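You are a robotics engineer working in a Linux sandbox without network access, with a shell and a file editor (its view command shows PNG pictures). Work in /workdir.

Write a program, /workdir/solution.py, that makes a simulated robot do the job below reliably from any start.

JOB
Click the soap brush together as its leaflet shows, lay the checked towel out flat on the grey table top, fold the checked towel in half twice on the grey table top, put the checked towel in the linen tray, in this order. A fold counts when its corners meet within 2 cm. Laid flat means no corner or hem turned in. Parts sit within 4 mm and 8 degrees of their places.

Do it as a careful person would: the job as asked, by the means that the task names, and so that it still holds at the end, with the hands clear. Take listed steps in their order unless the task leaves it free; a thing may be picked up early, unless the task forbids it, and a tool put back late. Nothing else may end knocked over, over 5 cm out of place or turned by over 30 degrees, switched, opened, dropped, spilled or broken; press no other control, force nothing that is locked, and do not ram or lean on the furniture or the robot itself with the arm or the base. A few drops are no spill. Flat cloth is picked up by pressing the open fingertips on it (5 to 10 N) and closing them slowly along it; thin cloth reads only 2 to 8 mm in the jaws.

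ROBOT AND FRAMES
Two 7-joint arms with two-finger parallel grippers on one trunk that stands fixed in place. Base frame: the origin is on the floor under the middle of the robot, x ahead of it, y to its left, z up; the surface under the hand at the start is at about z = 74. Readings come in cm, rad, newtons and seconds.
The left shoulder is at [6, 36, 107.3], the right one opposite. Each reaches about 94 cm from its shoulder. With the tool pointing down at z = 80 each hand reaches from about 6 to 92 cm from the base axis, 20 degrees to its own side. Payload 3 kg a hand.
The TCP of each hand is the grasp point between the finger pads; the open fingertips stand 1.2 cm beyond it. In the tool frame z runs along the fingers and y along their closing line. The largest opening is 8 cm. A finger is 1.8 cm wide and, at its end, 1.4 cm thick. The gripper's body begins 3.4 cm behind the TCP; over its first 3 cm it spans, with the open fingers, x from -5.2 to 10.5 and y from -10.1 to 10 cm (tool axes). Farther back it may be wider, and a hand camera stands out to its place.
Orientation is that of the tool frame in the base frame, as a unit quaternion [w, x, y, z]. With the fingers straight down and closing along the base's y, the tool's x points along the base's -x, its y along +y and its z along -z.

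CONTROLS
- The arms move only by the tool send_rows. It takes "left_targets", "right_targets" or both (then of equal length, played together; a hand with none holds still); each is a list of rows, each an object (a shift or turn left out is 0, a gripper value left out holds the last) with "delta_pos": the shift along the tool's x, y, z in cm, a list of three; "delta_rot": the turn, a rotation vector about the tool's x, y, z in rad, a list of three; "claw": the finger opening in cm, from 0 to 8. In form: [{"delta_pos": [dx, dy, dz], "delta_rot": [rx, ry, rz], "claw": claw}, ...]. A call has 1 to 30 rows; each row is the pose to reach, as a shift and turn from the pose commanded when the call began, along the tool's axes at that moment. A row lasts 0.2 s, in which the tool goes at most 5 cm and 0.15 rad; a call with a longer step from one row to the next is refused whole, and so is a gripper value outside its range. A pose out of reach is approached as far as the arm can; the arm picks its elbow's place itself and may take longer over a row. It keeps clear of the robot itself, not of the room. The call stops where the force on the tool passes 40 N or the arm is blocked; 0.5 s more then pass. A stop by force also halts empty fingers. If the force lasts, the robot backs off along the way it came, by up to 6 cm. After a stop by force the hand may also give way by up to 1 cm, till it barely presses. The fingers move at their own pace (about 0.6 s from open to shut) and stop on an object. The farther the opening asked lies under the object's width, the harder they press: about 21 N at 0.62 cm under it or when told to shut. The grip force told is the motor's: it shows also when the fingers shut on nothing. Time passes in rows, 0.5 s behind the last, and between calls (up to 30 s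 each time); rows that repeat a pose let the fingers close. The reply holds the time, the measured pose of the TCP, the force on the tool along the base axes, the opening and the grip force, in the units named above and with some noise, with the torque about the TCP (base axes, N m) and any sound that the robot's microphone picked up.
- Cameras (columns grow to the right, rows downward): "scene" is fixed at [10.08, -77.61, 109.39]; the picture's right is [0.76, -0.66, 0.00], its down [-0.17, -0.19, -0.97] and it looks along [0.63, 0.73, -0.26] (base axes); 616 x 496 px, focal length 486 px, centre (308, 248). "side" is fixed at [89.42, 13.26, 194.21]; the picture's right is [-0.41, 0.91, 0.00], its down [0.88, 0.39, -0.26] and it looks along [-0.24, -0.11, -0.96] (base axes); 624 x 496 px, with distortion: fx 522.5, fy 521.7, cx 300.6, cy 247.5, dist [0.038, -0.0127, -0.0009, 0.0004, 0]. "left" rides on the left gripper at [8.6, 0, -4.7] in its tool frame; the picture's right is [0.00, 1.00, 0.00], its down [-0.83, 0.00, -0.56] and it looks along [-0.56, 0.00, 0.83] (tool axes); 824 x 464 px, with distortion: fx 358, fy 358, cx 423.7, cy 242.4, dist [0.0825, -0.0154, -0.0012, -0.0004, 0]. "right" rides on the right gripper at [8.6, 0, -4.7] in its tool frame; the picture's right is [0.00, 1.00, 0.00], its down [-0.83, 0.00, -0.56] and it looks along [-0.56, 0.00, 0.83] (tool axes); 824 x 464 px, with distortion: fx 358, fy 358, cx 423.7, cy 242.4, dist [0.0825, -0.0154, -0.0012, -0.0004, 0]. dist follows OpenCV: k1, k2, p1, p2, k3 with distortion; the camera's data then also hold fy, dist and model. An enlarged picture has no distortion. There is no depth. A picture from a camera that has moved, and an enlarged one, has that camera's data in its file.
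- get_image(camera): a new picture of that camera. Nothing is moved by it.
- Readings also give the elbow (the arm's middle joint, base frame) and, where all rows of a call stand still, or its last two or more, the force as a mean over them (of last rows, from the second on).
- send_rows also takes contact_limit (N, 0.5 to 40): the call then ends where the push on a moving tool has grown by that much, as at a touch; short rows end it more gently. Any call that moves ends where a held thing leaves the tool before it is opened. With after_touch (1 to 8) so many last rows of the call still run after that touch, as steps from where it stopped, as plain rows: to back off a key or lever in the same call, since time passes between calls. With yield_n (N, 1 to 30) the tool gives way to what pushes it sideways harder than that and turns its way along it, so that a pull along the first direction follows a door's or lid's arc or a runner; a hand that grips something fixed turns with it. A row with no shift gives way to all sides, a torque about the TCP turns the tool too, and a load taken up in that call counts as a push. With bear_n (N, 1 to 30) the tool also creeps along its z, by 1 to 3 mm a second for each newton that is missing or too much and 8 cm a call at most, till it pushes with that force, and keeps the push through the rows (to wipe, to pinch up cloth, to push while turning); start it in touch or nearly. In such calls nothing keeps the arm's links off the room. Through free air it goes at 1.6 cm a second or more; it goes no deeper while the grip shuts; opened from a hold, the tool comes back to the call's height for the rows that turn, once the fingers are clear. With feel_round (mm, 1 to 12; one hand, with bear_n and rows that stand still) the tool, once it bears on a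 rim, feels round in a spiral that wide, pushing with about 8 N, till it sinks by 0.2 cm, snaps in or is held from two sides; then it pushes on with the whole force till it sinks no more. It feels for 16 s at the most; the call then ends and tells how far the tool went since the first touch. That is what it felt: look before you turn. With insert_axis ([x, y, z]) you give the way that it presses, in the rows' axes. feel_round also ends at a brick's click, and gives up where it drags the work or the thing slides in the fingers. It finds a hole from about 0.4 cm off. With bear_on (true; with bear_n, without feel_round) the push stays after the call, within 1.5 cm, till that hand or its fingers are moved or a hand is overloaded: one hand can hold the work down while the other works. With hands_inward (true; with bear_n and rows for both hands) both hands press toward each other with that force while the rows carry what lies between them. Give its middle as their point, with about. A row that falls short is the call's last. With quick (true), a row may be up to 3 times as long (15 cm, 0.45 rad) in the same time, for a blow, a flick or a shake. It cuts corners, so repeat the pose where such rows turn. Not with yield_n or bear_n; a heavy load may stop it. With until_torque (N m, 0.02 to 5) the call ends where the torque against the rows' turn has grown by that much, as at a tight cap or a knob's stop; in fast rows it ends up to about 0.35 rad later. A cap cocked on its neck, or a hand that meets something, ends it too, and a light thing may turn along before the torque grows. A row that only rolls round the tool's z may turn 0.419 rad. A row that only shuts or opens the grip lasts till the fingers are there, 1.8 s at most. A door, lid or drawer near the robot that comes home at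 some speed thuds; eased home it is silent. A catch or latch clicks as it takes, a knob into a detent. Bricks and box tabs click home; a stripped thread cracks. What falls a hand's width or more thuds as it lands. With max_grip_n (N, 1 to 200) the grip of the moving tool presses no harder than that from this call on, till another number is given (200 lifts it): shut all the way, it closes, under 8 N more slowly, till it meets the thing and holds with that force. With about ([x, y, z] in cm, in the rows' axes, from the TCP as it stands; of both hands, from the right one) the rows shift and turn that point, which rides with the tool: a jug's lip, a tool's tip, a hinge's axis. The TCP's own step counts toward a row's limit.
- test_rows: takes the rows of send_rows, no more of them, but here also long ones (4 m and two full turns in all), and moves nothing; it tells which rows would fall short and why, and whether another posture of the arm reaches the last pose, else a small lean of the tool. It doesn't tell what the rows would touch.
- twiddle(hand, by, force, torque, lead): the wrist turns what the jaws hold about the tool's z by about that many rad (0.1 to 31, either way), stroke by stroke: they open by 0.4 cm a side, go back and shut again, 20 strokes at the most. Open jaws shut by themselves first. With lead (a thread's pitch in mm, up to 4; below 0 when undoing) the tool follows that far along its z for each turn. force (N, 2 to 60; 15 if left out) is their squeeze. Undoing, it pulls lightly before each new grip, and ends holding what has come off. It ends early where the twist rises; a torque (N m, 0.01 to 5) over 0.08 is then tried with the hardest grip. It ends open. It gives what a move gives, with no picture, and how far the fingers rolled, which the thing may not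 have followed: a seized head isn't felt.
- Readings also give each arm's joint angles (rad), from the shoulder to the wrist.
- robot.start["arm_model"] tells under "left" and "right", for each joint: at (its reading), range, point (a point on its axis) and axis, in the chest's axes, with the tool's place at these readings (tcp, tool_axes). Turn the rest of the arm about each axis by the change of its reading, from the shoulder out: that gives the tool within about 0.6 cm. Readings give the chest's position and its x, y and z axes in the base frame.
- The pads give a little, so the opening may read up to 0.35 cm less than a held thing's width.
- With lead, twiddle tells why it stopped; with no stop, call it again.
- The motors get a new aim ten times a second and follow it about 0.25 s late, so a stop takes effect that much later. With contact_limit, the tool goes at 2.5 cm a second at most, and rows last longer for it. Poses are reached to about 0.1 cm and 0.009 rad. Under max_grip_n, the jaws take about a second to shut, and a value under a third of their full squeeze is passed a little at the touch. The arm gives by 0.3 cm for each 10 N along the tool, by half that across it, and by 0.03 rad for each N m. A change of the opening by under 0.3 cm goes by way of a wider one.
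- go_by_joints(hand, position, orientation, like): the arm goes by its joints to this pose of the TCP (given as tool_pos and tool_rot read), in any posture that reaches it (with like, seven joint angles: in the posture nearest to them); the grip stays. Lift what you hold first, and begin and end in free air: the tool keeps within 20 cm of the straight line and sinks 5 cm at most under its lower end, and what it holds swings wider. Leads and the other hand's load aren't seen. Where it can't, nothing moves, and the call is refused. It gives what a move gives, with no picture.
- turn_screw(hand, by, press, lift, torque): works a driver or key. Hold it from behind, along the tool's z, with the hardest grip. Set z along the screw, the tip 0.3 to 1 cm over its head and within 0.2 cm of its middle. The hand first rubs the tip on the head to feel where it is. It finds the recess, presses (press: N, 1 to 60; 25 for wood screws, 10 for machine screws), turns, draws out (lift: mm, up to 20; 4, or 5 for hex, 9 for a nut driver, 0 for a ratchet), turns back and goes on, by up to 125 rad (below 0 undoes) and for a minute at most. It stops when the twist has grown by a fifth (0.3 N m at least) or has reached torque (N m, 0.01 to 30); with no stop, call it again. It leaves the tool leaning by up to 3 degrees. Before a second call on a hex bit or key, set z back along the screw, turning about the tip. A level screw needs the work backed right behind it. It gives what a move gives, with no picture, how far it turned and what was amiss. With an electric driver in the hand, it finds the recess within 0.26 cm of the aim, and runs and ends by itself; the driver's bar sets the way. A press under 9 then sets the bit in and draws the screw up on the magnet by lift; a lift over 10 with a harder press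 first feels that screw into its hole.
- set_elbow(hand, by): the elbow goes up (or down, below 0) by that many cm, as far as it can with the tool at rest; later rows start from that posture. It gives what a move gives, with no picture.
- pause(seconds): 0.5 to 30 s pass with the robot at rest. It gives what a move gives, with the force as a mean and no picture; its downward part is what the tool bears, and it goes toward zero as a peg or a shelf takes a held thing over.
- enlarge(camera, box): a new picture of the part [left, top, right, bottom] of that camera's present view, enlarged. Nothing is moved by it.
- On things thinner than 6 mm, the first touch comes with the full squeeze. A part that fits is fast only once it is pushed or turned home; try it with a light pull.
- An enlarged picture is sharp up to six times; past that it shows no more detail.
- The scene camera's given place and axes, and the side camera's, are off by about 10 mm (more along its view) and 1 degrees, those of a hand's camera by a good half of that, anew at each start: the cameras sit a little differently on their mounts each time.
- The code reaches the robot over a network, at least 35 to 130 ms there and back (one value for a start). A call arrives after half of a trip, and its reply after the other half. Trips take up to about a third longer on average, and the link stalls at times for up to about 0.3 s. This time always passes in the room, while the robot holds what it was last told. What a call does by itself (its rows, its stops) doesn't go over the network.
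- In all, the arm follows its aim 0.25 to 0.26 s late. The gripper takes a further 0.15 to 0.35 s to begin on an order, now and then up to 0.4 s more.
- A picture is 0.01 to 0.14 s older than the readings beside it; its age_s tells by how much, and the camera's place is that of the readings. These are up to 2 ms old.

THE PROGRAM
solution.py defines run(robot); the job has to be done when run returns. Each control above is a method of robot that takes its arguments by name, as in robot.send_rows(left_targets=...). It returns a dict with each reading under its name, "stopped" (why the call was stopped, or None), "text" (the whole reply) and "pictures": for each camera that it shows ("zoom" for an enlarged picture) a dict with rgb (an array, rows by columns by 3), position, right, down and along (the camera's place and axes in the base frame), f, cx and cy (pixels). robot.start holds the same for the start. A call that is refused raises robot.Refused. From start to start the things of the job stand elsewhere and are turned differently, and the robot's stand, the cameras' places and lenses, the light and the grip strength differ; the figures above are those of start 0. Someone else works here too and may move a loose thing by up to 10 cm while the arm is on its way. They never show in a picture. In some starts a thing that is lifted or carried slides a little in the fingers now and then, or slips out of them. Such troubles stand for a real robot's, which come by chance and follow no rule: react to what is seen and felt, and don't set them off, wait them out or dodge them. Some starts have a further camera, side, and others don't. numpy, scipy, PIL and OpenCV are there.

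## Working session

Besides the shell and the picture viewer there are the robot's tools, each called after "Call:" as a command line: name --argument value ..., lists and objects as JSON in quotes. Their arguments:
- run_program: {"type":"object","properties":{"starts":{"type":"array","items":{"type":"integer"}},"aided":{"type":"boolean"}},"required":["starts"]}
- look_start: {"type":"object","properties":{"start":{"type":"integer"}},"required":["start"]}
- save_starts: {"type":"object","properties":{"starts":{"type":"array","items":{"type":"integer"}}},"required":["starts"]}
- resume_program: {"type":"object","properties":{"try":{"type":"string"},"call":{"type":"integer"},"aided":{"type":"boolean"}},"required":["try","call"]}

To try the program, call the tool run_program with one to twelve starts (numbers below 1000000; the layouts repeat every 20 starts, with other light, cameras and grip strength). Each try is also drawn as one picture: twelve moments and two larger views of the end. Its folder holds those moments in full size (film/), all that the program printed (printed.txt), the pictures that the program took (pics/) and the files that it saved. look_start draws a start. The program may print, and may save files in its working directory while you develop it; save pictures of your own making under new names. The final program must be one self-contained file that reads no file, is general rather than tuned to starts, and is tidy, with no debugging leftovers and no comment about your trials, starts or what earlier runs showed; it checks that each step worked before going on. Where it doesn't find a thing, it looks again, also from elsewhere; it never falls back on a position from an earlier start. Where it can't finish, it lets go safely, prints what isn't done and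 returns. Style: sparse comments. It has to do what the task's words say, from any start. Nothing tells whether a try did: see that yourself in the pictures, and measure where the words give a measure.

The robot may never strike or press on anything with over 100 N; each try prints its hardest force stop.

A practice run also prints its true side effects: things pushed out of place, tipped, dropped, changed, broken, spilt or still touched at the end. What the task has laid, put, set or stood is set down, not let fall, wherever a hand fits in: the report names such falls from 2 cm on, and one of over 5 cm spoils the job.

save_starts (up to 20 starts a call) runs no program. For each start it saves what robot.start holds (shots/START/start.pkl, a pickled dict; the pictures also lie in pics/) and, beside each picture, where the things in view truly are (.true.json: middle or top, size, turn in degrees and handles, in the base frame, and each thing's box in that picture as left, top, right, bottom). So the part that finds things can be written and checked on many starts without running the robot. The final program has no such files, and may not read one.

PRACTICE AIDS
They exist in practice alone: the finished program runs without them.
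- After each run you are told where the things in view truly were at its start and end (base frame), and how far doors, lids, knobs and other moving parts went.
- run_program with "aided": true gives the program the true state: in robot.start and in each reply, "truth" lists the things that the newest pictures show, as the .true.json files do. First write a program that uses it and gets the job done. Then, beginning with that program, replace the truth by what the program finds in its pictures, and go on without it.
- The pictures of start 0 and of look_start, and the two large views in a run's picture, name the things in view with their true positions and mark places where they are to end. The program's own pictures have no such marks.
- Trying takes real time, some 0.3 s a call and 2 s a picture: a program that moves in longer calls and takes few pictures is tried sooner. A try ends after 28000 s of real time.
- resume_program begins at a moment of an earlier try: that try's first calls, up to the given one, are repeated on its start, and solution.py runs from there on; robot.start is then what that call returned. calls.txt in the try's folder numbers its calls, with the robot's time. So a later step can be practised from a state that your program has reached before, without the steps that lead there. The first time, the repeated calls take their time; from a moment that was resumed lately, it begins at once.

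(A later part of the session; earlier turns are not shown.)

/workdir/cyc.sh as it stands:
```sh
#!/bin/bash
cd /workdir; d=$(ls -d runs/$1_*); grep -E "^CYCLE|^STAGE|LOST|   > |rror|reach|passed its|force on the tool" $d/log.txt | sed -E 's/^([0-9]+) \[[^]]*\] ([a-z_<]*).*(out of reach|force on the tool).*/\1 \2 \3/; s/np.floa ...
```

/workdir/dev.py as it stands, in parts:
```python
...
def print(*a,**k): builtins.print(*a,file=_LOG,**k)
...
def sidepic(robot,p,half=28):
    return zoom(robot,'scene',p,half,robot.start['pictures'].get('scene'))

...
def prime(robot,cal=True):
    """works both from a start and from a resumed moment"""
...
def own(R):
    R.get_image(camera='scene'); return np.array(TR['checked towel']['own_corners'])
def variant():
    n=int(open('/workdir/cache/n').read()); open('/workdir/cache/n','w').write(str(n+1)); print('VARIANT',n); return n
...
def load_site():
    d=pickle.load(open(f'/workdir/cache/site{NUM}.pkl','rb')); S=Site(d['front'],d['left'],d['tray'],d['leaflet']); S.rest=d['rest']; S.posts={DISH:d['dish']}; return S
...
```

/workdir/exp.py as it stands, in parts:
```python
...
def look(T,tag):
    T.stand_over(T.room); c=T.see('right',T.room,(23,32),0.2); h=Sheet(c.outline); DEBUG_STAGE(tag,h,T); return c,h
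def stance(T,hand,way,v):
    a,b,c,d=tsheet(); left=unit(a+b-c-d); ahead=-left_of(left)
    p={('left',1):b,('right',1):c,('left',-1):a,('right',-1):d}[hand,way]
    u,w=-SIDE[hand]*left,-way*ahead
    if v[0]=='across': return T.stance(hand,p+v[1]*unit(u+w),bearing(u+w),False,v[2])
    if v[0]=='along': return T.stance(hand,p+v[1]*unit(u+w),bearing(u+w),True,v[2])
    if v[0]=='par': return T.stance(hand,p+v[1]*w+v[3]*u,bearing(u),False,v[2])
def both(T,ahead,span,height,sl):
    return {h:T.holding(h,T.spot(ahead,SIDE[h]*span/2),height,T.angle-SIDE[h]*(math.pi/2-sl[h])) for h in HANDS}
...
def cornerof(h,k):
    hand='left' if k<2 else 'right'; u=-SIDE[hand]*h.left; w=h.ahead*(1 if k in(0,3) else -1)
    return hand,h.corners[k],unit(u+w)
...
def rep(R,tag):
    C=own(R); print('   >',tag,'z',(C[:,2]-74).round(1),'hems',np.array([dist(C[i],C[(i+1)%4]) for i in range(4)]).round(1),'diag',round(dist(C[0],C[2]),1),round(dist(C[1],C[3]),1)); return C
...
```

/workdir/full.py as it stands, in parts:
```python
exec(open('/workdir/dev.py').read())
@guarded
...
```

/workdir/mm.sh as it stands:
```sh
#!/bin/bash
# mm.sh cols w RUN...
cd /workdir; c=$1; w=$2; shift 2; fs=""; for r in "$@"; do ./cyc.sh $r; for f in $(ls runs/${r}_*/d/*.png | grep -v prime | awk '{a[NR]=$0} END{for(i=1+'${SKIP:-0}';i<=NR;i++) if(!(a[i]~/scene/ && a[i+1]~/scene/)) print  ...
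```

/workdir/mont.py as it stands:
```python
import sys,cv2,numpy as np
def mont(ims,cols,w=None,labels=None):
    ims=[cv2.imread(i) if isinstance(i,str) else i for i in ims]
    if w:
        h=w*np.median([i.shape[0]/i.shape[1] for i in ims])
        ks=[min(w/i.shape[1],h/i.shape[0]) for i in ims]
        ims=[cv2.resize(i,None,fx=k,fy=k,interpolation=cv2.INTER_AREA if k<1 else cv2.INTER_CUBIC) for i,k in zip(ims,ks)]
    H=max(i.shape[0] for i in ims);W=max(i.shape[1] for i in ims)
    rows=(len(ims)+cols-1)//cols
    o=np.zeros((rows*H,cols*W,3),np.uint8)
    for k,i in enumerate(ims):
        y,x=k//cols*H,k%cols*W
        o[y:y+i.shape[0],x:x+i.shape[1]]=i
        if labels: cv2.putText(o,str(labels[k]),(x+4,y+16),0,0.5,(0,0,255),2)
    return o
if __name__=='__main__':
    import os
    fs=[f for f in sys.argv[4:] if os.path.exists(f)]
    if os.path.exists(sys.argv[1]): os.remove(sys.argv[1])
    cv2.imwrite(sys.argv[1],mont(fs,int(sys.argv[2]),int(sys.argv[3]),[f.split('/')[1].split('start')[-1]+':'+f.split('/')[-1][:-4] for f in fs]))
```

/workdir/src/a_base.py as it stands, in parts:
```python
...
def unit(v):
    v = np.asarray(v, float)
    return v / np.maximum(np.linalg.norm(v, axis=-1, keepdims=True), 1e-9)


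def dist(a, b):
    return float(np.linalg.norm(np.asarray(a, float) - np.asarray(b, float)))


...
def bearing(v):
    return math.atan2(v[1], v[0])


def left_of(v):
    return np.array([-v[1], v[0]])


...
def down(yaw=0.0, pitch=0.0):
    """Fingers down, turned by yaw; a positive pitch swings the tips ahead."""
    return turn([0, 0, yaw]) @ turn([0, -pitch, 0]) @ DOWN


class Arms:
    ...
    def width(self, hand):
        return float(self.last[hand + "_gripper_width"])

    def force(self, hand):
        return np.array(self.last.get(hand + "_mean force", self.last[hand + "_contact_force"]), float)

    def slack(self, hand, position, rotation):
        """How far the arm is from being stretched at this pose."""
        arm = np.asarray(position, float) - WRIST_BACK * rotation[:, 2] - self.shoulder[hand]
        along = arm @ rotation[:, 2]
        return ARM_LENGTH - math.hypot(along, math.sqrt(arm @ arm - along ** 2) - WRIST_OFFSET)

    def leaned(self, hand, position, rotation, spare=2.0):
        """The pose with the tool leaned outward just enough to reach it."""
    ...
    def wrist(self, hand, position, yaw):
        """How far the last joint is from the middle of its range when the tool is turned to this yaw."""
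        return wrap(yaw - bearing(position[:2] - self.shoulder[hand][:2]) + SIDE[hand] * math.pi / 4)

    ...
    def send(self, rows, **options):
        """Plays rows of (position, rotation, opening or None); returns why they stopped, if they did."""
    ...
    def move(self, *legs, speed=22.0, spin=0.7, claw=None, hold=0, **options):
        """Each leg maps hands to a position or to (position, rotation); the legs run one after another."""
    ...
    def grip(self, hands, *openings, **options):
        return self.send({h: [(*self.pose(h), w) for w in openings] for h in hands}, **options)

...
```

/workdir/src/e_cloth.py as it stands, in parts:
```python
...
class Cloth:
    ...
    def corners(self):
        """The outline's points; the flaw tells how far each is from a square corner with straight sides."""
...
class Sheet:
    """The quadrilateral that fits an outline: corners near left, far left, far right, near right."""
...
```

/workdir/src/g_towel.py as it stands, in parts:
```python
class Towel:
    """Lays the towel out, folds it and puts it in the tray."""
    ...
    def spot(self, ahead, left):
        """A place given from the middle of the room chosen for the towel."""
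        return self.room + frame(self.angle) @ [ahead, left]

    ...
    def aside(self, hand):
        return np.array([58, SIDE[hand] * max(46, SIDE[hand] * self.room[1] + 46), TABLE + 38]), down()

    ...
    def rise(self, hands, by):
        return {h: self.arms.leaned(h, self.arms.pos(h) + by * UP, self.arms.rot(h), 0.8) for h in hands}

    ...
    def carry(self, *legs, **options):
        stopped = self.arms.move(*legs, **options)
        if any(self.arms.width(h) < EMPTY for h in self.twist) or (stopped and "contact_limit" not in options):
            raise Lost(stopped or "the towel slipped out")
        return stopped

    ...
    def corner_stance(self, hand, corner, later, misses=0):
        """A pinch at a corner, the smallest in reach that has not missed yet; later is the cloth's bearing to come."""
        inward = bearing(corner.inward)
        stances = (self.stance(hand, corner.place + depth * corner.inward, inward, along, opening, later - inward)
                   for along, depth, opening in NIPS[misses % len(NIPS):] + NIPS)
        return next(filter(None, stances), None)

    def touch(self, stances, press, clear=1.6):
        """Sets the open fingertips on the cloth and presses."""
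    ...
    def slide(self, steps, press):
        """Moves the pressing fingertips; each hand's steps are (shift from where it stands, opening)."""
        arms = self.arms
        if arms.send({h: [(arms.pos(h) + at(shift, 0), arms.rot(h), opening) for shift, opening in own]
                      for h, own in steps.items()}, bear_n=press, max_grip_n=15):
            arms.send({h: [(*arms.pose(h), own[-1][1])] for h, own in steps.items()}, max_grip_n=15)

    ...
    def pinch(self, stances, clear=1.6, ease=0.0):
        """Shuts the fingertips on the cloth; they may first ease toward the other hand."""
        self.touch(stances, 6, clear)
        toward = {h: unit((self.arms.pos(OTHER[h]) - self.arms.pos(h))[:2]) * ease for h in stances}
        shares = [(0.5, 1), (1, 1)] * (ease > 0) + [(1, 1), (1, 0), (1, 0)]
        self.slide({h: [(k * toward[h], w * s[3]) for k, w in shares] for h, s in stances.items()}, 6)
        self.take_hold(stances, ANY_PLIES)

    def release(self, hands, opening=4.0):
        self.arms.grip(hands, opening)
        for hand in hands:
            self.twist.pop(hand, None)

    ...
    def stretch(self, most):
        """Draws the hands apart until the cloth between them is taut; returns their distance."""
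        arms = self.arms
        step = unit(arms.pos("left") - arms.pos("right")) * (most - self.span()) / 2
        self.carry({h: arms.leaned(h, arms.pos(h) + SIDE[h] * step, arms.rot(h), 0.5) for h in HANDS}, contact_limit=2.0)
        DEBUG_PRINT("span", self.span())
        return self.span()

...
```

```bash
cd /workdir && ./cyc.sh 066; ./cyc.sh 067; ls runs/067*/d
```

```text
STAGE a @006 mid[-0. 1.] L[46.9 47. ] W[33.4 32.7] r1.7 b2.4 a1.002 open 0.98;
C 0;before z [0.1 1.7 0.7 0.1] hems [31.4 45.8 28.9 44.2] diag 58.2 49.7;slid z [0.1 0.4 0.7 0.1] hems [33.3 46.9 28.9 44.2] diag 58.2 51.8;pressed z [0.1 0. 0.7 0.1] hems [33.2 46.9 28.9 44.2] diag 58.2 51.7;up z [0.1 1.6 0.7 0.1] hems [32.5 46.4 28.9 44.2] diag 58.2 51.0;10s z [0.1 1.6 0.7 0.1] hems [32.5 46.4 28.9 44.2] diag 58.2 51.0;STAGE b @020 mid[-0. 1.] L[47. 47.] W[33.4 32.7] r1.7 b2.4 a1.004 open 0.98;
STAGE a @006 mid[-0. -1.] L[47.1 46.4] W[33.5 33.3] r1.8 b2.0 a1.009 open 0.99;
C 1;pinched l 0.35 r 0.27;span 41.86;hang z [44.1 14.5 13.7 42.5] hems [29.7 40.2 29. 44.3] diag 52.6 50.1;30s z [44.1 14.5 13.5 42.5] hems [29.7 40. 29.1 44.3] diag 52.6 50.1;vshake z [44.5 14.8 13.4 42.6] hems [29.9 40.3 29.3 44.3] diag 53.2 50.0;vshake z [44. 14.2 9.8 42.4] hems [29.9 42.3 32.6 44.7] diag 55.4 51.6;hshake z [44.1 13.9 9.9 42.7] hems [30.3 43.5 32.9 44.4] diag 55.5 52.5;
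002_prime_left.json
002_prime_left.png
003_prime_right.json
003_prime_right.png
006_see_right.json
006_see_right.png
006_see_right_plan.jpg
006_see_right_plan.npz
014_rep_scene.json
014_rep_scene.png
015_sidepic_scene.json
015_sidepic_scene.png
016_sidepic_scene.json
016_sidepic_scene.png
018_rep_scene.json
018_rep_scene.png
019_sidepic_scene.json
019_sidepic_scene.png
020_sidepic_scene.json
020_sidepic_scene.png
023_rep_scene.json
023_rep_scene.png
024_sidepic_scene.json
024_sidepic_scene.png
025_sidepic_scene.json
025_sidepic_scene.png
028_rep_scene.json
028_rep_scene.png
029_sidepic_scene.json
029_sidepic_scene.png
030_sidepic_scene.json
030_sidepic_scene.png
033_rep_scene.json
033_rep_scene.png
034_sidepic_scene.json
034_sidepic_scene.png
035_sidepic_scene.json
035_sidepic_scene.png
```

```bash
cd /workdir && python3 mont.py v/a.jpg 3 620 runs/067*/d/{016,025,030,035}_sidepic_scene.png runs/067*/d/033*png runs/066*/d/020*plan.jpg
```

```text
(no output)
```

View /workdir/v/a.jpg

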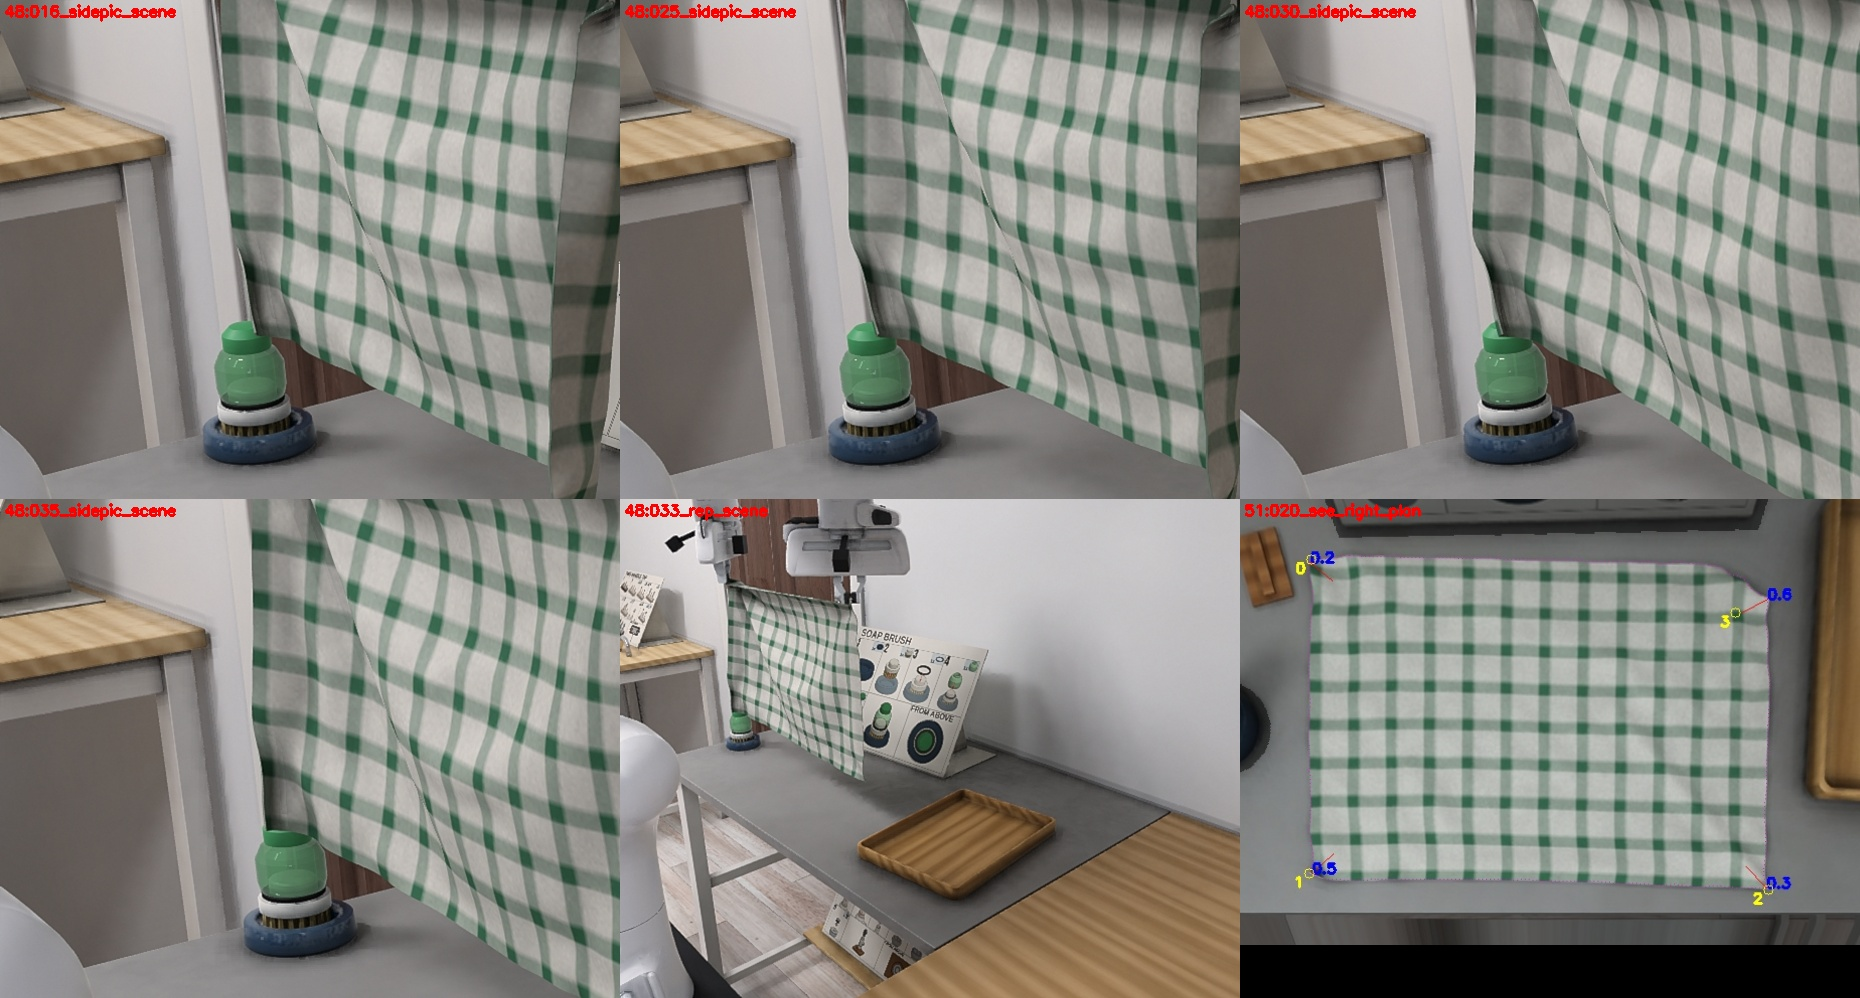

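```bash
cd /workdir && cat >> exp.py <<'EOF'
def flip(R,T,c,slant,end=14.2):
    A=T.arms; h=Sheet(c.outline); a,b,cc,d=h.corners
    K={hand:min(c.corners(),key=lambda k:dist(k.place,p)) for hand,p in zip(HANDS,(a,d))}
    T.pinch({hand:T.corner_stance(hand,k,bearing(k.inward),0) for hand,k in K.items()},ease=1.6)
    span=np.clip(T.span()-2,26,39)
    T.carry(T.rise(HANDS,8),T.both(-4,span,40,slant),T.both(-13,span,40,slant)); span=T.stretch(48)-0.8
    brink=T.site.front-T.room[0]-4.5
    T.carry(*(T.both(x,span,z,slant) for x,z in [(brink,38),(brink,22),(-10,12),(4,5),(end-3,3.5),(end,1.5)]),speed=16); T.release(HANDS,5)
def skim(T,paths,z,op=0.5):
    A=T.arms; rot={}
    for hand,(p,q) in paths.items():
        y=min((bearing(q-p)+k*math.pi for k in (0,1)),key=lambda y:abs(A.wrist(hand,at(p,0),y))); rot[hand]=A.leaned(hand,at(q,77),down(y),1.0)[1]
    def P(hand,p,dz): r=rot[hand]; return at(p,74+dz+0.9*abs(r[2,0])+(op/2+1.4)*abs(r[2,1]))-TIP*r[:,2],r
    A.move({h:A.leaned(h,*P(h,p,10)) for h,(p,q) in paths.items()},{h:P(h,p,2) for h,(p,q) in paths.items()},claw=dict.fromkeys(paths,op))
    A.move({h:P(h,p,z) for h,(p,q) in paths.items()},speed=6); A.move({h:P(h,q,z) for h,(p,q) in paths.items()},speed=8); A.move(T.rise(paths,6))
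EOF
cat > solution.py <<'EOF'
exec(open('/workdir/dev.py').read()); exec(open('/workdir/exp.py').read())
@guarded
def run(robot):
    v=variant(); R,A,E=prime(robot); T=Towel(A,E,load_site())
    c,h=look(T,'a'); print('CYCLE',v)
    flip(R,T,c,[-0.785,0.0,0.785][v],12); c,h=look(T,'b'); rep(R,'flipped'); sidepic(R,at(T.spot(8,0),74),22)
    skim(T,{hand:(p+9*n,p-4*n) for hand,p,n in (cornerof(h,1),cornerof(h,2))},0.3)
    c,h=look(T,'c'); rep(R,'skimmed'); sidepic(R,at(T.spot(8,0),74),22)
EOF
echo 0 > cache/n
```

```text
(no output)
```

Call:
resume_program --try "063_start48" --call 198 --aided true

```text
start 48: the program ran to its end; ended at 393 s after 31 calls; force stops 0; side effects: none; picture: runs/068_start48/film.png
truly, at the start (base frame, cm): brush dish middle [65.0, 16.3, 75.0], turned -173.0 degrees; bristle head middle [55.5, 31.2, 76.1], turned 173.0 degrees; brush seal middle [83.1, 37.0, 74.9], turned -96.0 degrees; soap chamber middle [71.4, 28.0, 76.2], turned -146.0 degrees; push top middle [53.7, 21.5, 74.9], turned -106.0 degrees; checked towel middle [58.3, -7.6, 75.9], its own corners [[54.9, 4.6, 74.1], [62.6, -3.0, 74.1], [63.2, -3.8, 76.8], [49.7, -16.5, 74.1]], 24% lying open; grey table top top [72.8, -4.8, 74.0], turned -90.0 degrees; linen tray top [64.3, -34.9, 74.6], turned -82.0 degrees; linen tray middle [64.3, -34.9, 75.4], turned -82.0 degrees; soap brush leaflet middle [89.8, 10.1, 87.3], turned -85.0 degrees
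truly, at the end (base frame, cm): brush dish middle [60.5, 38.3, 75.0], turned -171.0 degrees; bristle head middle [60.4, 38.5, 76.9], turned 174.0 degrees; brush seal middle [60.4, 38.5, 77.9], turned -12.0 degrees; soap chamber middle [60.4, 38.5, 80.4], turned -168.0 degrees; push top middle [60.4, 38.5, 82.9], turned -106.0 degrees; checked towel middle [66.3, 12.1, 74.3], its own corners [[83.4, 32.1, 78.2], [53.0, 31.7, 74.3], [47.5, -9.2, 74.2], [80.4, -13.0, 74.1]], 89% lying open; grey table top top [72.8, -4.8, 74.0], turned -90.0 degrees; linen tray top [64.6, -35.9, 74.6], turned -85.0 degrees
```

Call:
resume_program --try "063_start48" --call 198 --aided true

```text
start 48: the program ran to its end; ended at 393 s after 31 calls; force stops 0; side effects: none; picture: runs/069_start48/film.png
truly, at the start (base frame, cm): brush dish middle [65.0, 16.3, 75.0], turned -173.0 degrees; bristle head middle [55.5, 31.2, 76.1], turned 173.0 degrees; brush seal middle [83.1, 37.0, 74.9], turned -96.0 degrees; soap chamber middle [71.4, 28.0, 76.2], turned -146.0 degrees; push top middle [53.7, 21.5, 74.9], turned -106.0 degrees; checked towel middle [58.3, -7.6, 75.9], its own corners [[54.9, 4.6, 74.1], [62.6, -3.0, 74.1], [63.2, -3.8, 76.8], [49.7, -16.5, 74.1]], 24% lying open; grey table top top [72.8, -4.8, 74.0], turned -90.0 degrees; linen tray top [64.3, -34.9, 74.6], turned -82.0 degrees; linen tray middle [64.3, -34.9, 75.4], turned -82.0 degrees; soap brush leaflet middle [89.8, 10.1, 87.3], turned -85.0 degrees
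truly, at the end (base frame, cm): brush dish middle [60.5, 38.3, 75.0], turned -171.0 degrees; bristle head middle [60.4, 38.5, 76.9], turned 174.0 degrees; brush seal middle [60.4, 38.5, 77.9], turned -12.0 degrees; soap chamber middle [60.4, 38.5, 80.4], turned -168.0 degrees; push top middle [60.4, 38.5, 82.9], turned -106.0 degrees; checked towel middle [65.3, 3.8, 74.1], its own corners [[81.7, 27.9, 74.1], [48.5, 25.6, 75.8], [49.7, -20.3, 74.1], [82.5, -19.3, 74.5]], 99% lying open; grey table top top [72.8, -4.8, 74.0], turned -90.0 degrees; linen tray top [66.1, -38.0, 74.6], turned -92.0 degrees
```

Call:
resume_program --try "063_start48" --call 198 --aided true

```text
start 48: the program ran to its end; ended at 391 s after 31 calls; force stops 0; side effects: none; picture: runs/070_start48/film.png
truly, at the start (base frame, cm): brush dish middle [65.0, 16.3, 75.0], turned -173.0 degrees; bristle head middle [55.5, 31.2, 76.1], turned 173.0 degrees; brush seal middle [83.1, 37.0, 74.9], turned -96.0 degrees; soap chamber middle [71.4, 28.0, 76.2], turned -146.0 degrees; push top middle [53.7, 21.5, 74.9], turned -106.0 degrees; checked towel middle [58.3, -7.6, 75.9], its own corners [[54.9, 4.6, 74.1], [62.6, -3.0, 74.1], [63.2, -3.8, 76.8], [49.7, -16.5, 74.1]], 24% lying open; grey table top top [72.8, -4.8, 74.0], turned -90.0 degrees; linen tray top [64.3, -34.9, 74.6], turned -82.0 degrees; linen tray middle [64.3, -34.9, 75.4], turned -82.0 degrees; soap brush leaflet middle [89.8, 10.1, 87.3], turned -85.0 degrees
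truly, at the end (base frame, cm): brush dish middle [60.5, 38.3, 75.0], turned -171.0 degrees; bristle head middle [60.4, 38.5, 76.9], turned 174.0 degrees; brush seal middle [60.4, 38.5, 77.9], turned -12.0 degrees; soap chamber middle [60.4, 38.5, 80.4], turned -168.0 degrees; push top middle [60.4, 38.5, 82.9], turned -106.0 degrees; checked towel middle [66.5, 3.2, 74.2], its own corners [[77.7, 26.0, 76.1], [52.4, 22.7, 76.4], [50.2, -20.6, 74.3], [77.5, -20.4, 75.2]], 88% lying open; grey table top top [72.8, -4.8, 74.0], turned -90.0 degrees; linen tray top [65.3, -36.5, 74.6], turned -88.0 degrees
```

```bash
cd /workdir && SKIP=1 ./mm.sh 4 490 068 069 070
```

```text
STAGE a @006 mid[-0. -1.] L[47.1 46.4] W[33.5 33.3] r1.9 b2.0 a1.009 open 0.99;
C 0;pinched l 0.34 r 0.25;span 39.33;STAGE b @018 mid[-2. -1.] L[43.9 44.6] W[30.1 28.7] r3.4 b1.9 a0.817 open 0.79;flipped z [1.2 0.3 0.2 0.1] hems [29.8 41.7 26.1 43.1] diag 54.3 46.9;STAGE c @028 open 0.89;skimmed z [4.2 0.3 0.2 0.1] hems [30.7 41.3 33.1 45.4] diag 54.9 52.4;
STAGE a @006 mid[-0. -1.] L[47.1 46.4] W[33.5 33.3] r1.9 b2.1 a1.009 open 0.99;
C 1;pinched l 0.35 r 0.25;span 40.91;STAGE b @018 open 0.81;flipped z [3.6 1.8 0.1 1.7] hems [28.3 46.3 25.6 44.5] diag 53.8 51.7;STAGE c @028 open 0.99;skimmed z [0.1 1.8 0.1 0.5] hems [33.3 45.9 32.8 47.2] diag 57.9 56.3;
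STAGE a @006 mid[-0. -1.] L[47.1 46.4] W[33.5 33.3] r1.9 b2.1 a1.009 open 0.99;
C 2;pinched l 0.35 r 0.25;span 41.77;STAGE b @018 mid[ 1. -1.] L[45.8 45.3] W[28.6 30. ] r1.2 b1.8 a0.876 open 0.85;flipped z [3.7 2.5 0.3 1.6] hems [21.8 43.6 26.1 43.3] diag 50.9 48.2;STAGE c @028 mid[ 4. -1.] L[46.4 47.5] W[27.6 30.1] r1.2 b1.7 a0.883 open 0.88;skimmed z [2.1 2.4 0.3 1.2] hems [25.5 43.4 27.3 46.4] diag 54.1 49.9;
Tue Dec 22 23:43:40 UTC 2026
```

View /workdir/v/a.jpg

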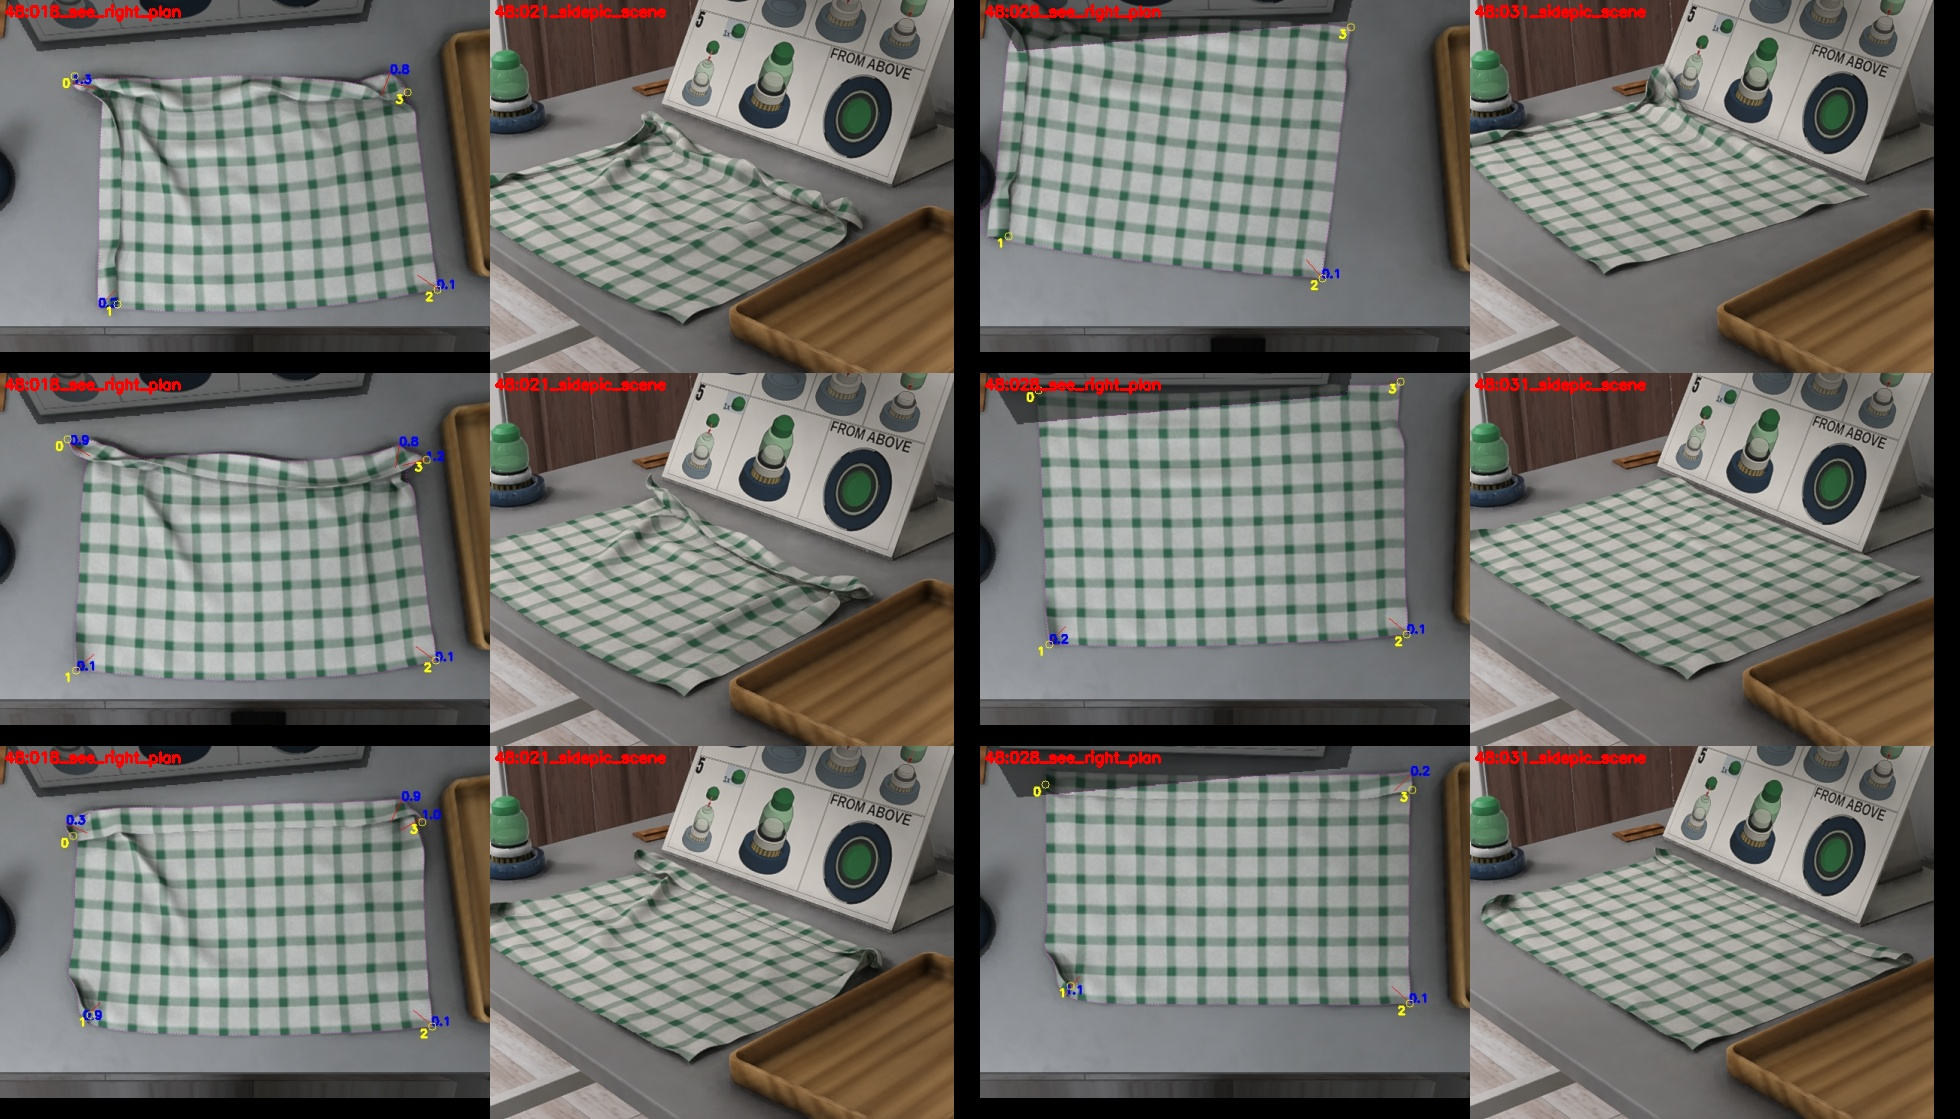

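```bash
cd /workdir && cat >> exp.py <<'EOF'
def comb(T,hand,strokes,hold,z,op=0.5,press=None,quarter=False):
    A=T.arms; o=OTHER[hand]
    so=T.stance(o,hold,0,False,3); A.go(hand,T.rise([hand],8*(A.pos(hand)[2]<86))[hand],A.leaned(hand,at(strokes[0][1],90),down()))
    T.touch({o:so},8); A.grip([o],None,None,bear_n=8,bear_on=True)
    for p,q in strokes:
        while (s:=T.stance(hand,q,bearing(q-p),quarter,op)) is None or A.slack(hand,at(p,76),s[1])<0.5: q=q+0.5*unit(p-q)
        e,r=s[0],s[1]; b=e+at(p-q,0)
        A.go(hand,A.pos(hand)+4*UP,A.leaned(hand,b+5*UP,r,0.5),(b+1.5*UP,r),claw=op)
        if press:
            A.go(hand,(b+0.3*UP,r),speed=6); A.send({hand:[(b+k*(e-b),r,None) for k in [0,0,0,*np.linspace(0,1,9)]]},bear_n=press)
        else: A.go(hand,(b+z*UP,r),(b+z*UP,r),(e+z*UP,r),speed=7)
        print('   > F',A.force(hand).round(1),A.pos(hand)[2])
    A.move(T.rise(HANDS,6))
EOF
cat > solution.py <<'EOF'
exec(open('/workdir/dev.py').read()); exec(open('/workdir/exp.py').read())
@guarded
def run(robot):
    v=variant(); R,A,E=prime(robot); T=Towel(A,E,load_site())
    c,h=look(T,'a'); print('CYCLE',v)
    flip(R,T,c,[-0.785,0.785,0.785][v],12); c,h=look(T,'b'); rep(R,'flipped')
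    for k in ((1,0),(1,2),(1,2))[v]:
        hand,p,n=cornerof(h,k); _,p2,n2=cornerof(h,(k+2)%4)
        comb(T,hand,[(p+10*n,p-4*n)],p2+9*n2,0.15,press=[None,None,1.5][v])
        c,h=look(T,'c'); rep(R,'skimmed')
    sidepic(R,at(T.spot(8,0),74),22)
EOF
echo 0 > cache/n; sed -i 's/grep -v prime/grep -vE "prime|_rep_"/' mm.sh
```

```text
(no output)
```

Call:
resume_program --try "063_start48" --call 198 --aided true

```text
start 48: the program ran to its end; ended at 428 s after 46 calls; force stops 0; side effects: none; picture: runs/071_start48/film.png
truly, at the start (base frame, cm): brush dish middle [65.0, 16.3, 75.0], turned -173.0 degrees; bristle head middle [55.5, 31.2, 76.1], turned 173.0 degrees; brush seal middle [83.1, 37.0, 74.9], turned -96.0 degrees; soap chamber middle [71.4, 28.0, 76.2], turned -146.0 degrees; push top middle [53.7, 21.5, 74.9], turned -106.0 degrees; checked towel middle [58.3, -7.6, 75.9], its own corners [[54.9, 4.6, 74.1], [62.6, -3.0, 74.1], [63.2, -3.8, 76.8], [49.7, -16.5, 74.1]], 24% lying open; grey table top top [72.8, -4.8, 74.0], turned -90.0 degrees; linen tray top [64.3, -34.9, 74.6], turned -82.0 degrees; linen tray middle [64.3, -34.9, 75.4], turned -82.0 degrees; soap brush leaflet middle [89.8, 10.1, 87.3], turned -85.0 degrees
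truly, at the end (base frame, cm): brush dish middle [60.5, 38.3, 75.0], turned -171.0 degrees; bristle head middle [60.4, 38.5, 76.9], turned 174.0 degrees; brush seal middle [60.4, 38.5, 77.9], turned -12.0 degrees; soap chamber middle [60.4, 38.5, 80.4], turned -168.0 degrees; push top middle [60.4, 38.5, 82.9], turned -106.0 degrees; checked towel middle [61.2, 5.1, 74.2], its own corners [[73.7, 28.8, 75.5], [45.9, 27.6, 76.0], [45.0, -18.6, 74.1], [70.9, -17.9, 75.5]], 86% lying open; grey table top top [72.8, -4.8, 74.0], turned -90.0 degrees; linen tray top [64.3, -34.9, 74.6], turned -82.0 degrees; soap brush leaflet middle [89.8, 10.1, 87.3], turned -85.0 degrees
```

Call:
resume_program --try "063_start48" --call 198 --aided true

```text
start 48: the program ran to its end; ended at 426 s after 45 calls; force stops 0; side effects: none; picture: runs/072_start48/film.png
truly, at the start (base frame, cm): brush dish middle [65.0, 16.3, 75.0], turned -173.0 degrees; bristle head middle [55.5, 31.2, 76.1], turned 173.0 degrees; brush seal middle [83.1, 37.0, 74.9], turned -96.0 degrees; soap chamber middle [71.4, 28.0, 76.2], turned -146.0 degrees; push top middle [53.7, 21.5, 74.9], turned -106.0 degrees; checked towel middle [58.3, -7.6, 75.9], its own corners [[54.9, 4.6, 74.1], [62.6, -3.0, 74.1], [63.2, -3.8, 76.8], [49.7, -16.5, 74.1]], 24% lying open; grey table top top [72.8, -4.8, 74.0], turned -90.0 degrees; linen tray top [64.3, -34.9, 74.6], turned -82.0 degrees; linen tray middle [64.3, -34.9, 75.4], turned -82.0 degrees; soap brush leaflet middle [89.8, 10.1, 87.3], turned -85.0 degrees
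truly, at the end (base frame, cm): brush dish middle [60.5, 38.3, 75.0], turned -171.0 degrees; bristle head middle [60.4, 38.5, 76.9], turned 174.0 degrees; brush seal middle [60.4, 38.5, 77.9], turned -12.0 degrees; soap chamber middle [60.4, 38.5, 80.4], turned -168.0 degrees; push top middle [60.4, 38.5, 82.9], turned -106.0 degrees; checked towel middle [65.7, 2.3, 74.2], its own corners [[77.1, 21.9, 77.9], [51.8, 22.5, 76.6], [50.6, -19.7, 74.2], [76.8, -21.0, 76.4]], 82% lying open; grey table top top [72.8, -4.8, 74.0], turned -90.0 degrees; linen tray top [64.3, -34.9, 74.6], turned -82.0 degrees; soap brush leaflet middle [89.8, 10.1, 87.3], turned -85.0 degrees
```

Call:
resume_program --try "063_start48" --call 198 --aided true

```text
start 48: the program ran to its end; ended at 429 s after 47 calls; force stops 0; side effects: none; picture: runs/073_start48/film.png
truly, at the start (base frame, cm): brush dish middle [65.0, 16.3, 75.0], turned -173.0 degrees; bristle head middle [55.5, 31.2, 76.1], turned 173.0 degrees; brush seal middle [83.1, 37.0, 74.9], turned -96.0 degrees; soap chamber middle [71.4, 28.0, 76.2], turned -146.0 degrees; push top middle [53.7, 21.5, 74.9], turned -106.0 degrees; checked towel middle [58.3, -7.6, 75.9], its own corners [[54.9, 4.6, 74.1], [62.6, -3.0, 74.1], [63.2, -3.8, 76.8], [49.7, -16.5, 74.1]], 24% lying open; grey table top top [72.8, -4.8, 74.0], turned -90.0 degrees; linen tray top [64.3, -34.9, 74.6], turned -82.0 degrees; linen tray middle [64.3, -34.9, 75.4], turned -82.0 degrees; soap brush leaflet middle [89.8, 10.1, 87.3], turned -85.0 degrees
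truly, at the end (base frame, cm): brush dish middle [60.5, 38.3, 75.0], turned -171.0 degrees; bristle head middle [60.4, 38.5, 76.9], turned 174.0 degrees; brush seal middle [60.4, 38.5, 77.9], turned -12.0 degrees; soap chamber middle [60.4, 38.5, 80.4], turned -168.0 degrees; push top middle [60.4, 38.5, 82.9], turned -106.0 degrees; checked towel middle [63.8, 2.5, 74.2], its own corners [[76.0, 23.6, 79.2], [49.6, 22.0, 76.6], [48.0, -21.0, 74.6], [75.7, -21.2, 74.6]], 88% lying open; grey table top top [72.8, -4.8, 74.0], turned -90.0 degrees; linen tray top [64.3, -34.9, 74.6], turned -82.0 degrees
```

```bash
cd /workdir && SKIP=1 ./mm.sh 4 440 071 072 073
```

```text
STAGE a @006 mid[-0. -1.] L[47.1 46.4] W[33.5 33.3] r1.9 b2.1 a1.009 open 0.99;
C 0;pinched l 0.35 r 0.27;span 39.73;STAGE b @018 mid[-2. -1.] L[45.7 43.4] W[29. 28.8] r2.3 b2.8 a0.847 open 0.82;flipped z [2.6 0.3 0.2 0.6] hems [22.5 41.5 26.8 43.2] diag 51.7 45.9;F [0.4 0.2 2. ] 75.65;STAGE c @030 open 0.82;skimmed z [1.7 0.3 0.1 1.2] hems [25.3 41. 26.1 46.1] diag 56.2 44.1;F [ 0.7 1. -0.5] 75.63;STAGE c @043 mid[-1. 2.] L[47.7 47.4] W[30.3 28.5] r1.1 b1.2 a0.898 open 0.86;skimmed z [1.5 2. 0.1 1.5] hems [27.8 46.2 25.9 46.8] diag 55.4 51.9;
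STAGE a @006 mid[-0. -1.] L[47.1 46.4] W[33.5 33.3] r1.9 b2.1 a1.009 open 0.99;
C 1;pinched l 0.35 r 0.25;span 41.82;STAGE b @018 mid[ 1. -1.] L[45.7 45.4] W[28.5 29.9] r1.2 b1.4 a0.877 open 0.85;flipped z [3.6 2.4 0.3 2.7] hems [21.4 43.3 27.1 43.9] diag 50.6 49.0;F [0.3 0.3 0.2] 75.71;STAGE c @030 mid[ 2. -0.] L[46. 46.5] W[28.4 30.1] r1.1 b1.6 a0.868 open 0.85;skimmed z [4.3 2.4 0.3 2.6] hems [26.4 43.1 27.5 44.1] diag 54.4 47.9;F [0. 1.4 1.3] 75.67;STAGE c @042 mid[ 4. -1.] L[48.3 48.6] W[28.1 28.9] r3.1 b3.7 a0.834 open 0.82;skimmed z [3.9 2.6 0.2 2.4] hems [25.3 42.3 26.3 42.9] diag 49.5 50.2;
STAGE a @006 mid[-0. -1.] L[47.1 46.4] W[33.5 33.3] r1.9 b2.1 a1.009 open 0.99;
C 2;pinched l 0.35 r 0.25;span 41.85;STAGE b @018 mid[ 1. -1.] L[45.7 44.2] W[28.9 29.8] r1.6 b1.3 a0.873 open 0.84;flipped z [4.5 2.5 0.5 1.5] hems [23.3 43.4 25.2 43.4] diag 51.8 47.5;F [-0.9 0.2 -0.7] 75.78;STAGE c @031 mid[ 1. -0.] L[46.3 45.2] W[29.4 29.7] r1.3 b1.6 a0.883 open 0.86;skimmed z [3.9 2.5 0.6 1.5] hems [26.1 43.4 25.2 44.4] diag 53.9 47.5;F [-0.8 0.8 1.4] 75.61;STAGE c @044 mid[ 2. -1.] L[46.4 46.9] W[29.6 30. ] r1.3 b1.8 a0.894 open 0.88;skimmed z [5.2 2.6 0.6 0.6] hems [26.6 43.1 27.7 45. ] diag 52.9 50.5;
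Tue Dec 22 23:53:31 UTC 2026
```

View /workdir/v/a.jpg

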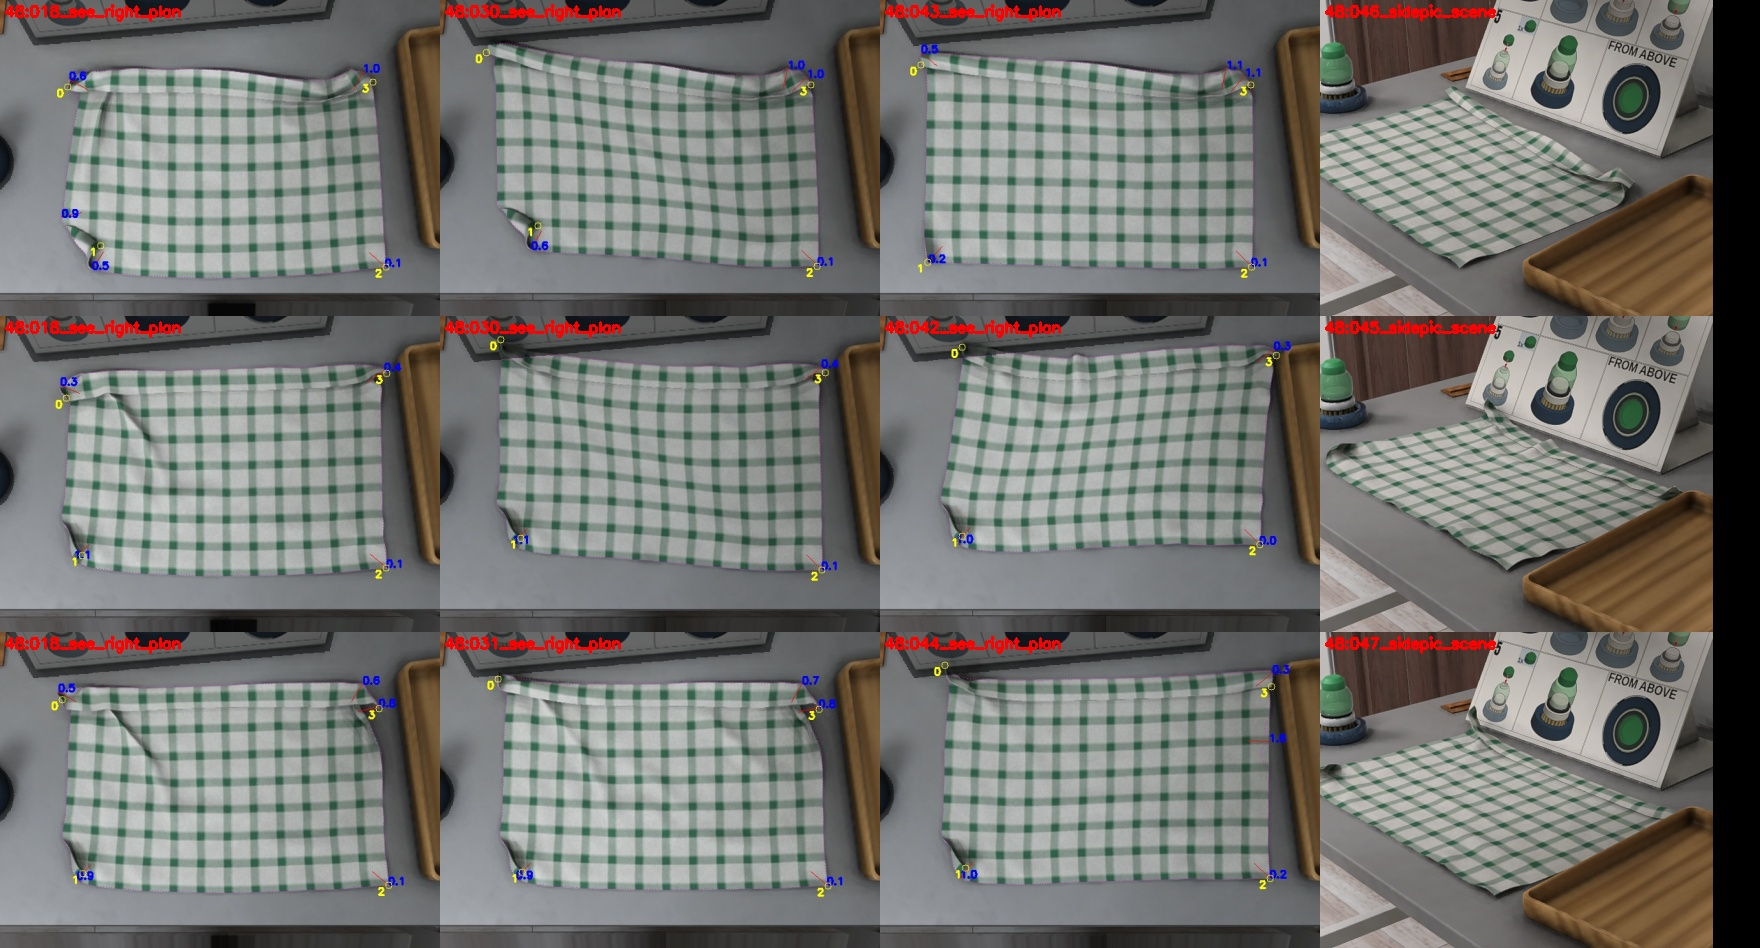

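```bash
cd /workdir && cat >> exp.py <<'EOF'
def ends(R):
    C=own(R)[:,:2]; m=C.mean(0); l=C[C[:,1]>m[1]].mean(0); r=C[C[:,1]<m[1]].mean(0); return l,r
def restretch(R,T):
    A=T.arms; l,r=ends(R); u=unit(l-r); w=-left_of(u); gap=(47.6-dist(l,r))/2
    A.move(T.rise(HANDS,8))
    T.touch({h:T.stance(h,p+7.5*w-SIDE[h]*3*u,bearing(-SIDE[h]*u),False,8) for h,p in zip(HANDS,(l,r))},5)
    T.slide({h:[(k*gap*SIDE[h]*u,8) for k in (0.15,0.3,0.45,0.6,0.75,0.9,1,1)] for h in HANDS},5)
    A.move(T.rise(HANDS,12),{'left':T.aside('left')})
def nip(R,T,off,ops,press,lift=7):
    A=T.arms; hand='right'; l,r=ends(R); u=unit(l-r); w=-left_of(u); print('CYCLE',off,ops,press,'len',round(dist(l,r),1))
    s=T.stance(hand,(l+r)/2+7.7*w+off*u,bearing(u),True,ops[0]); T.touch({hand:s},press,2.2); ws=[]
    for i,op in enumerate(ops):
        if i: A.go(hand,A.pos(hand)+0.6*UP,claw=1.5,max_grip_n=200); A.grip([hand],op); A.go(hand,s[0]+0.5*UP); A.grip([hand],None,None,None,bear_n=press)
        T.slide({hand:[((0,0),x) for x in (op,0,0)]},press); ws.append(A.width(hand))
    A.move(T.rise([hand],0.8),claw={hand:0},hold=2,max_grip_n=16); ws.append(A.width(hand)); p=A.pos(hand)
    A.go(hand,p+lift*UP,speed=12); ws.append(A.width(hand)); print('   >',ws); R.enlarge(camera='right',box=[174,140,674,464])
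    A.go(hand,p+1*UP,speed=12); A.grip([hand],4)
    restretch(R,T)
EOF
cat > solution.py <<'EOF'
exec(open('/workdir/dev.py').read()); exec(open('/workdir/exp.py').read())
@guarded
def run(robot):
    v=variant(); R,A,E=prime(robot); T=Towel(A,E,load_site())
    c,h=look(T,'a')
    for off,ops,press in [(0,[3.8],10),(9.4,[3.8,7],10),(-9.4,[5.3],10),(4.7,[3.8],6),(-4.7,[4.5],14),(1.2,[5.3],10)]:
        nip(R,T,off,ops,press)
    look(T,'b')
EOF
echo 0 > cache/n; sed -i 's/prime|_rep_/prime|_rep_|_ends_/' mm.sh
```

```text
(no output)
```

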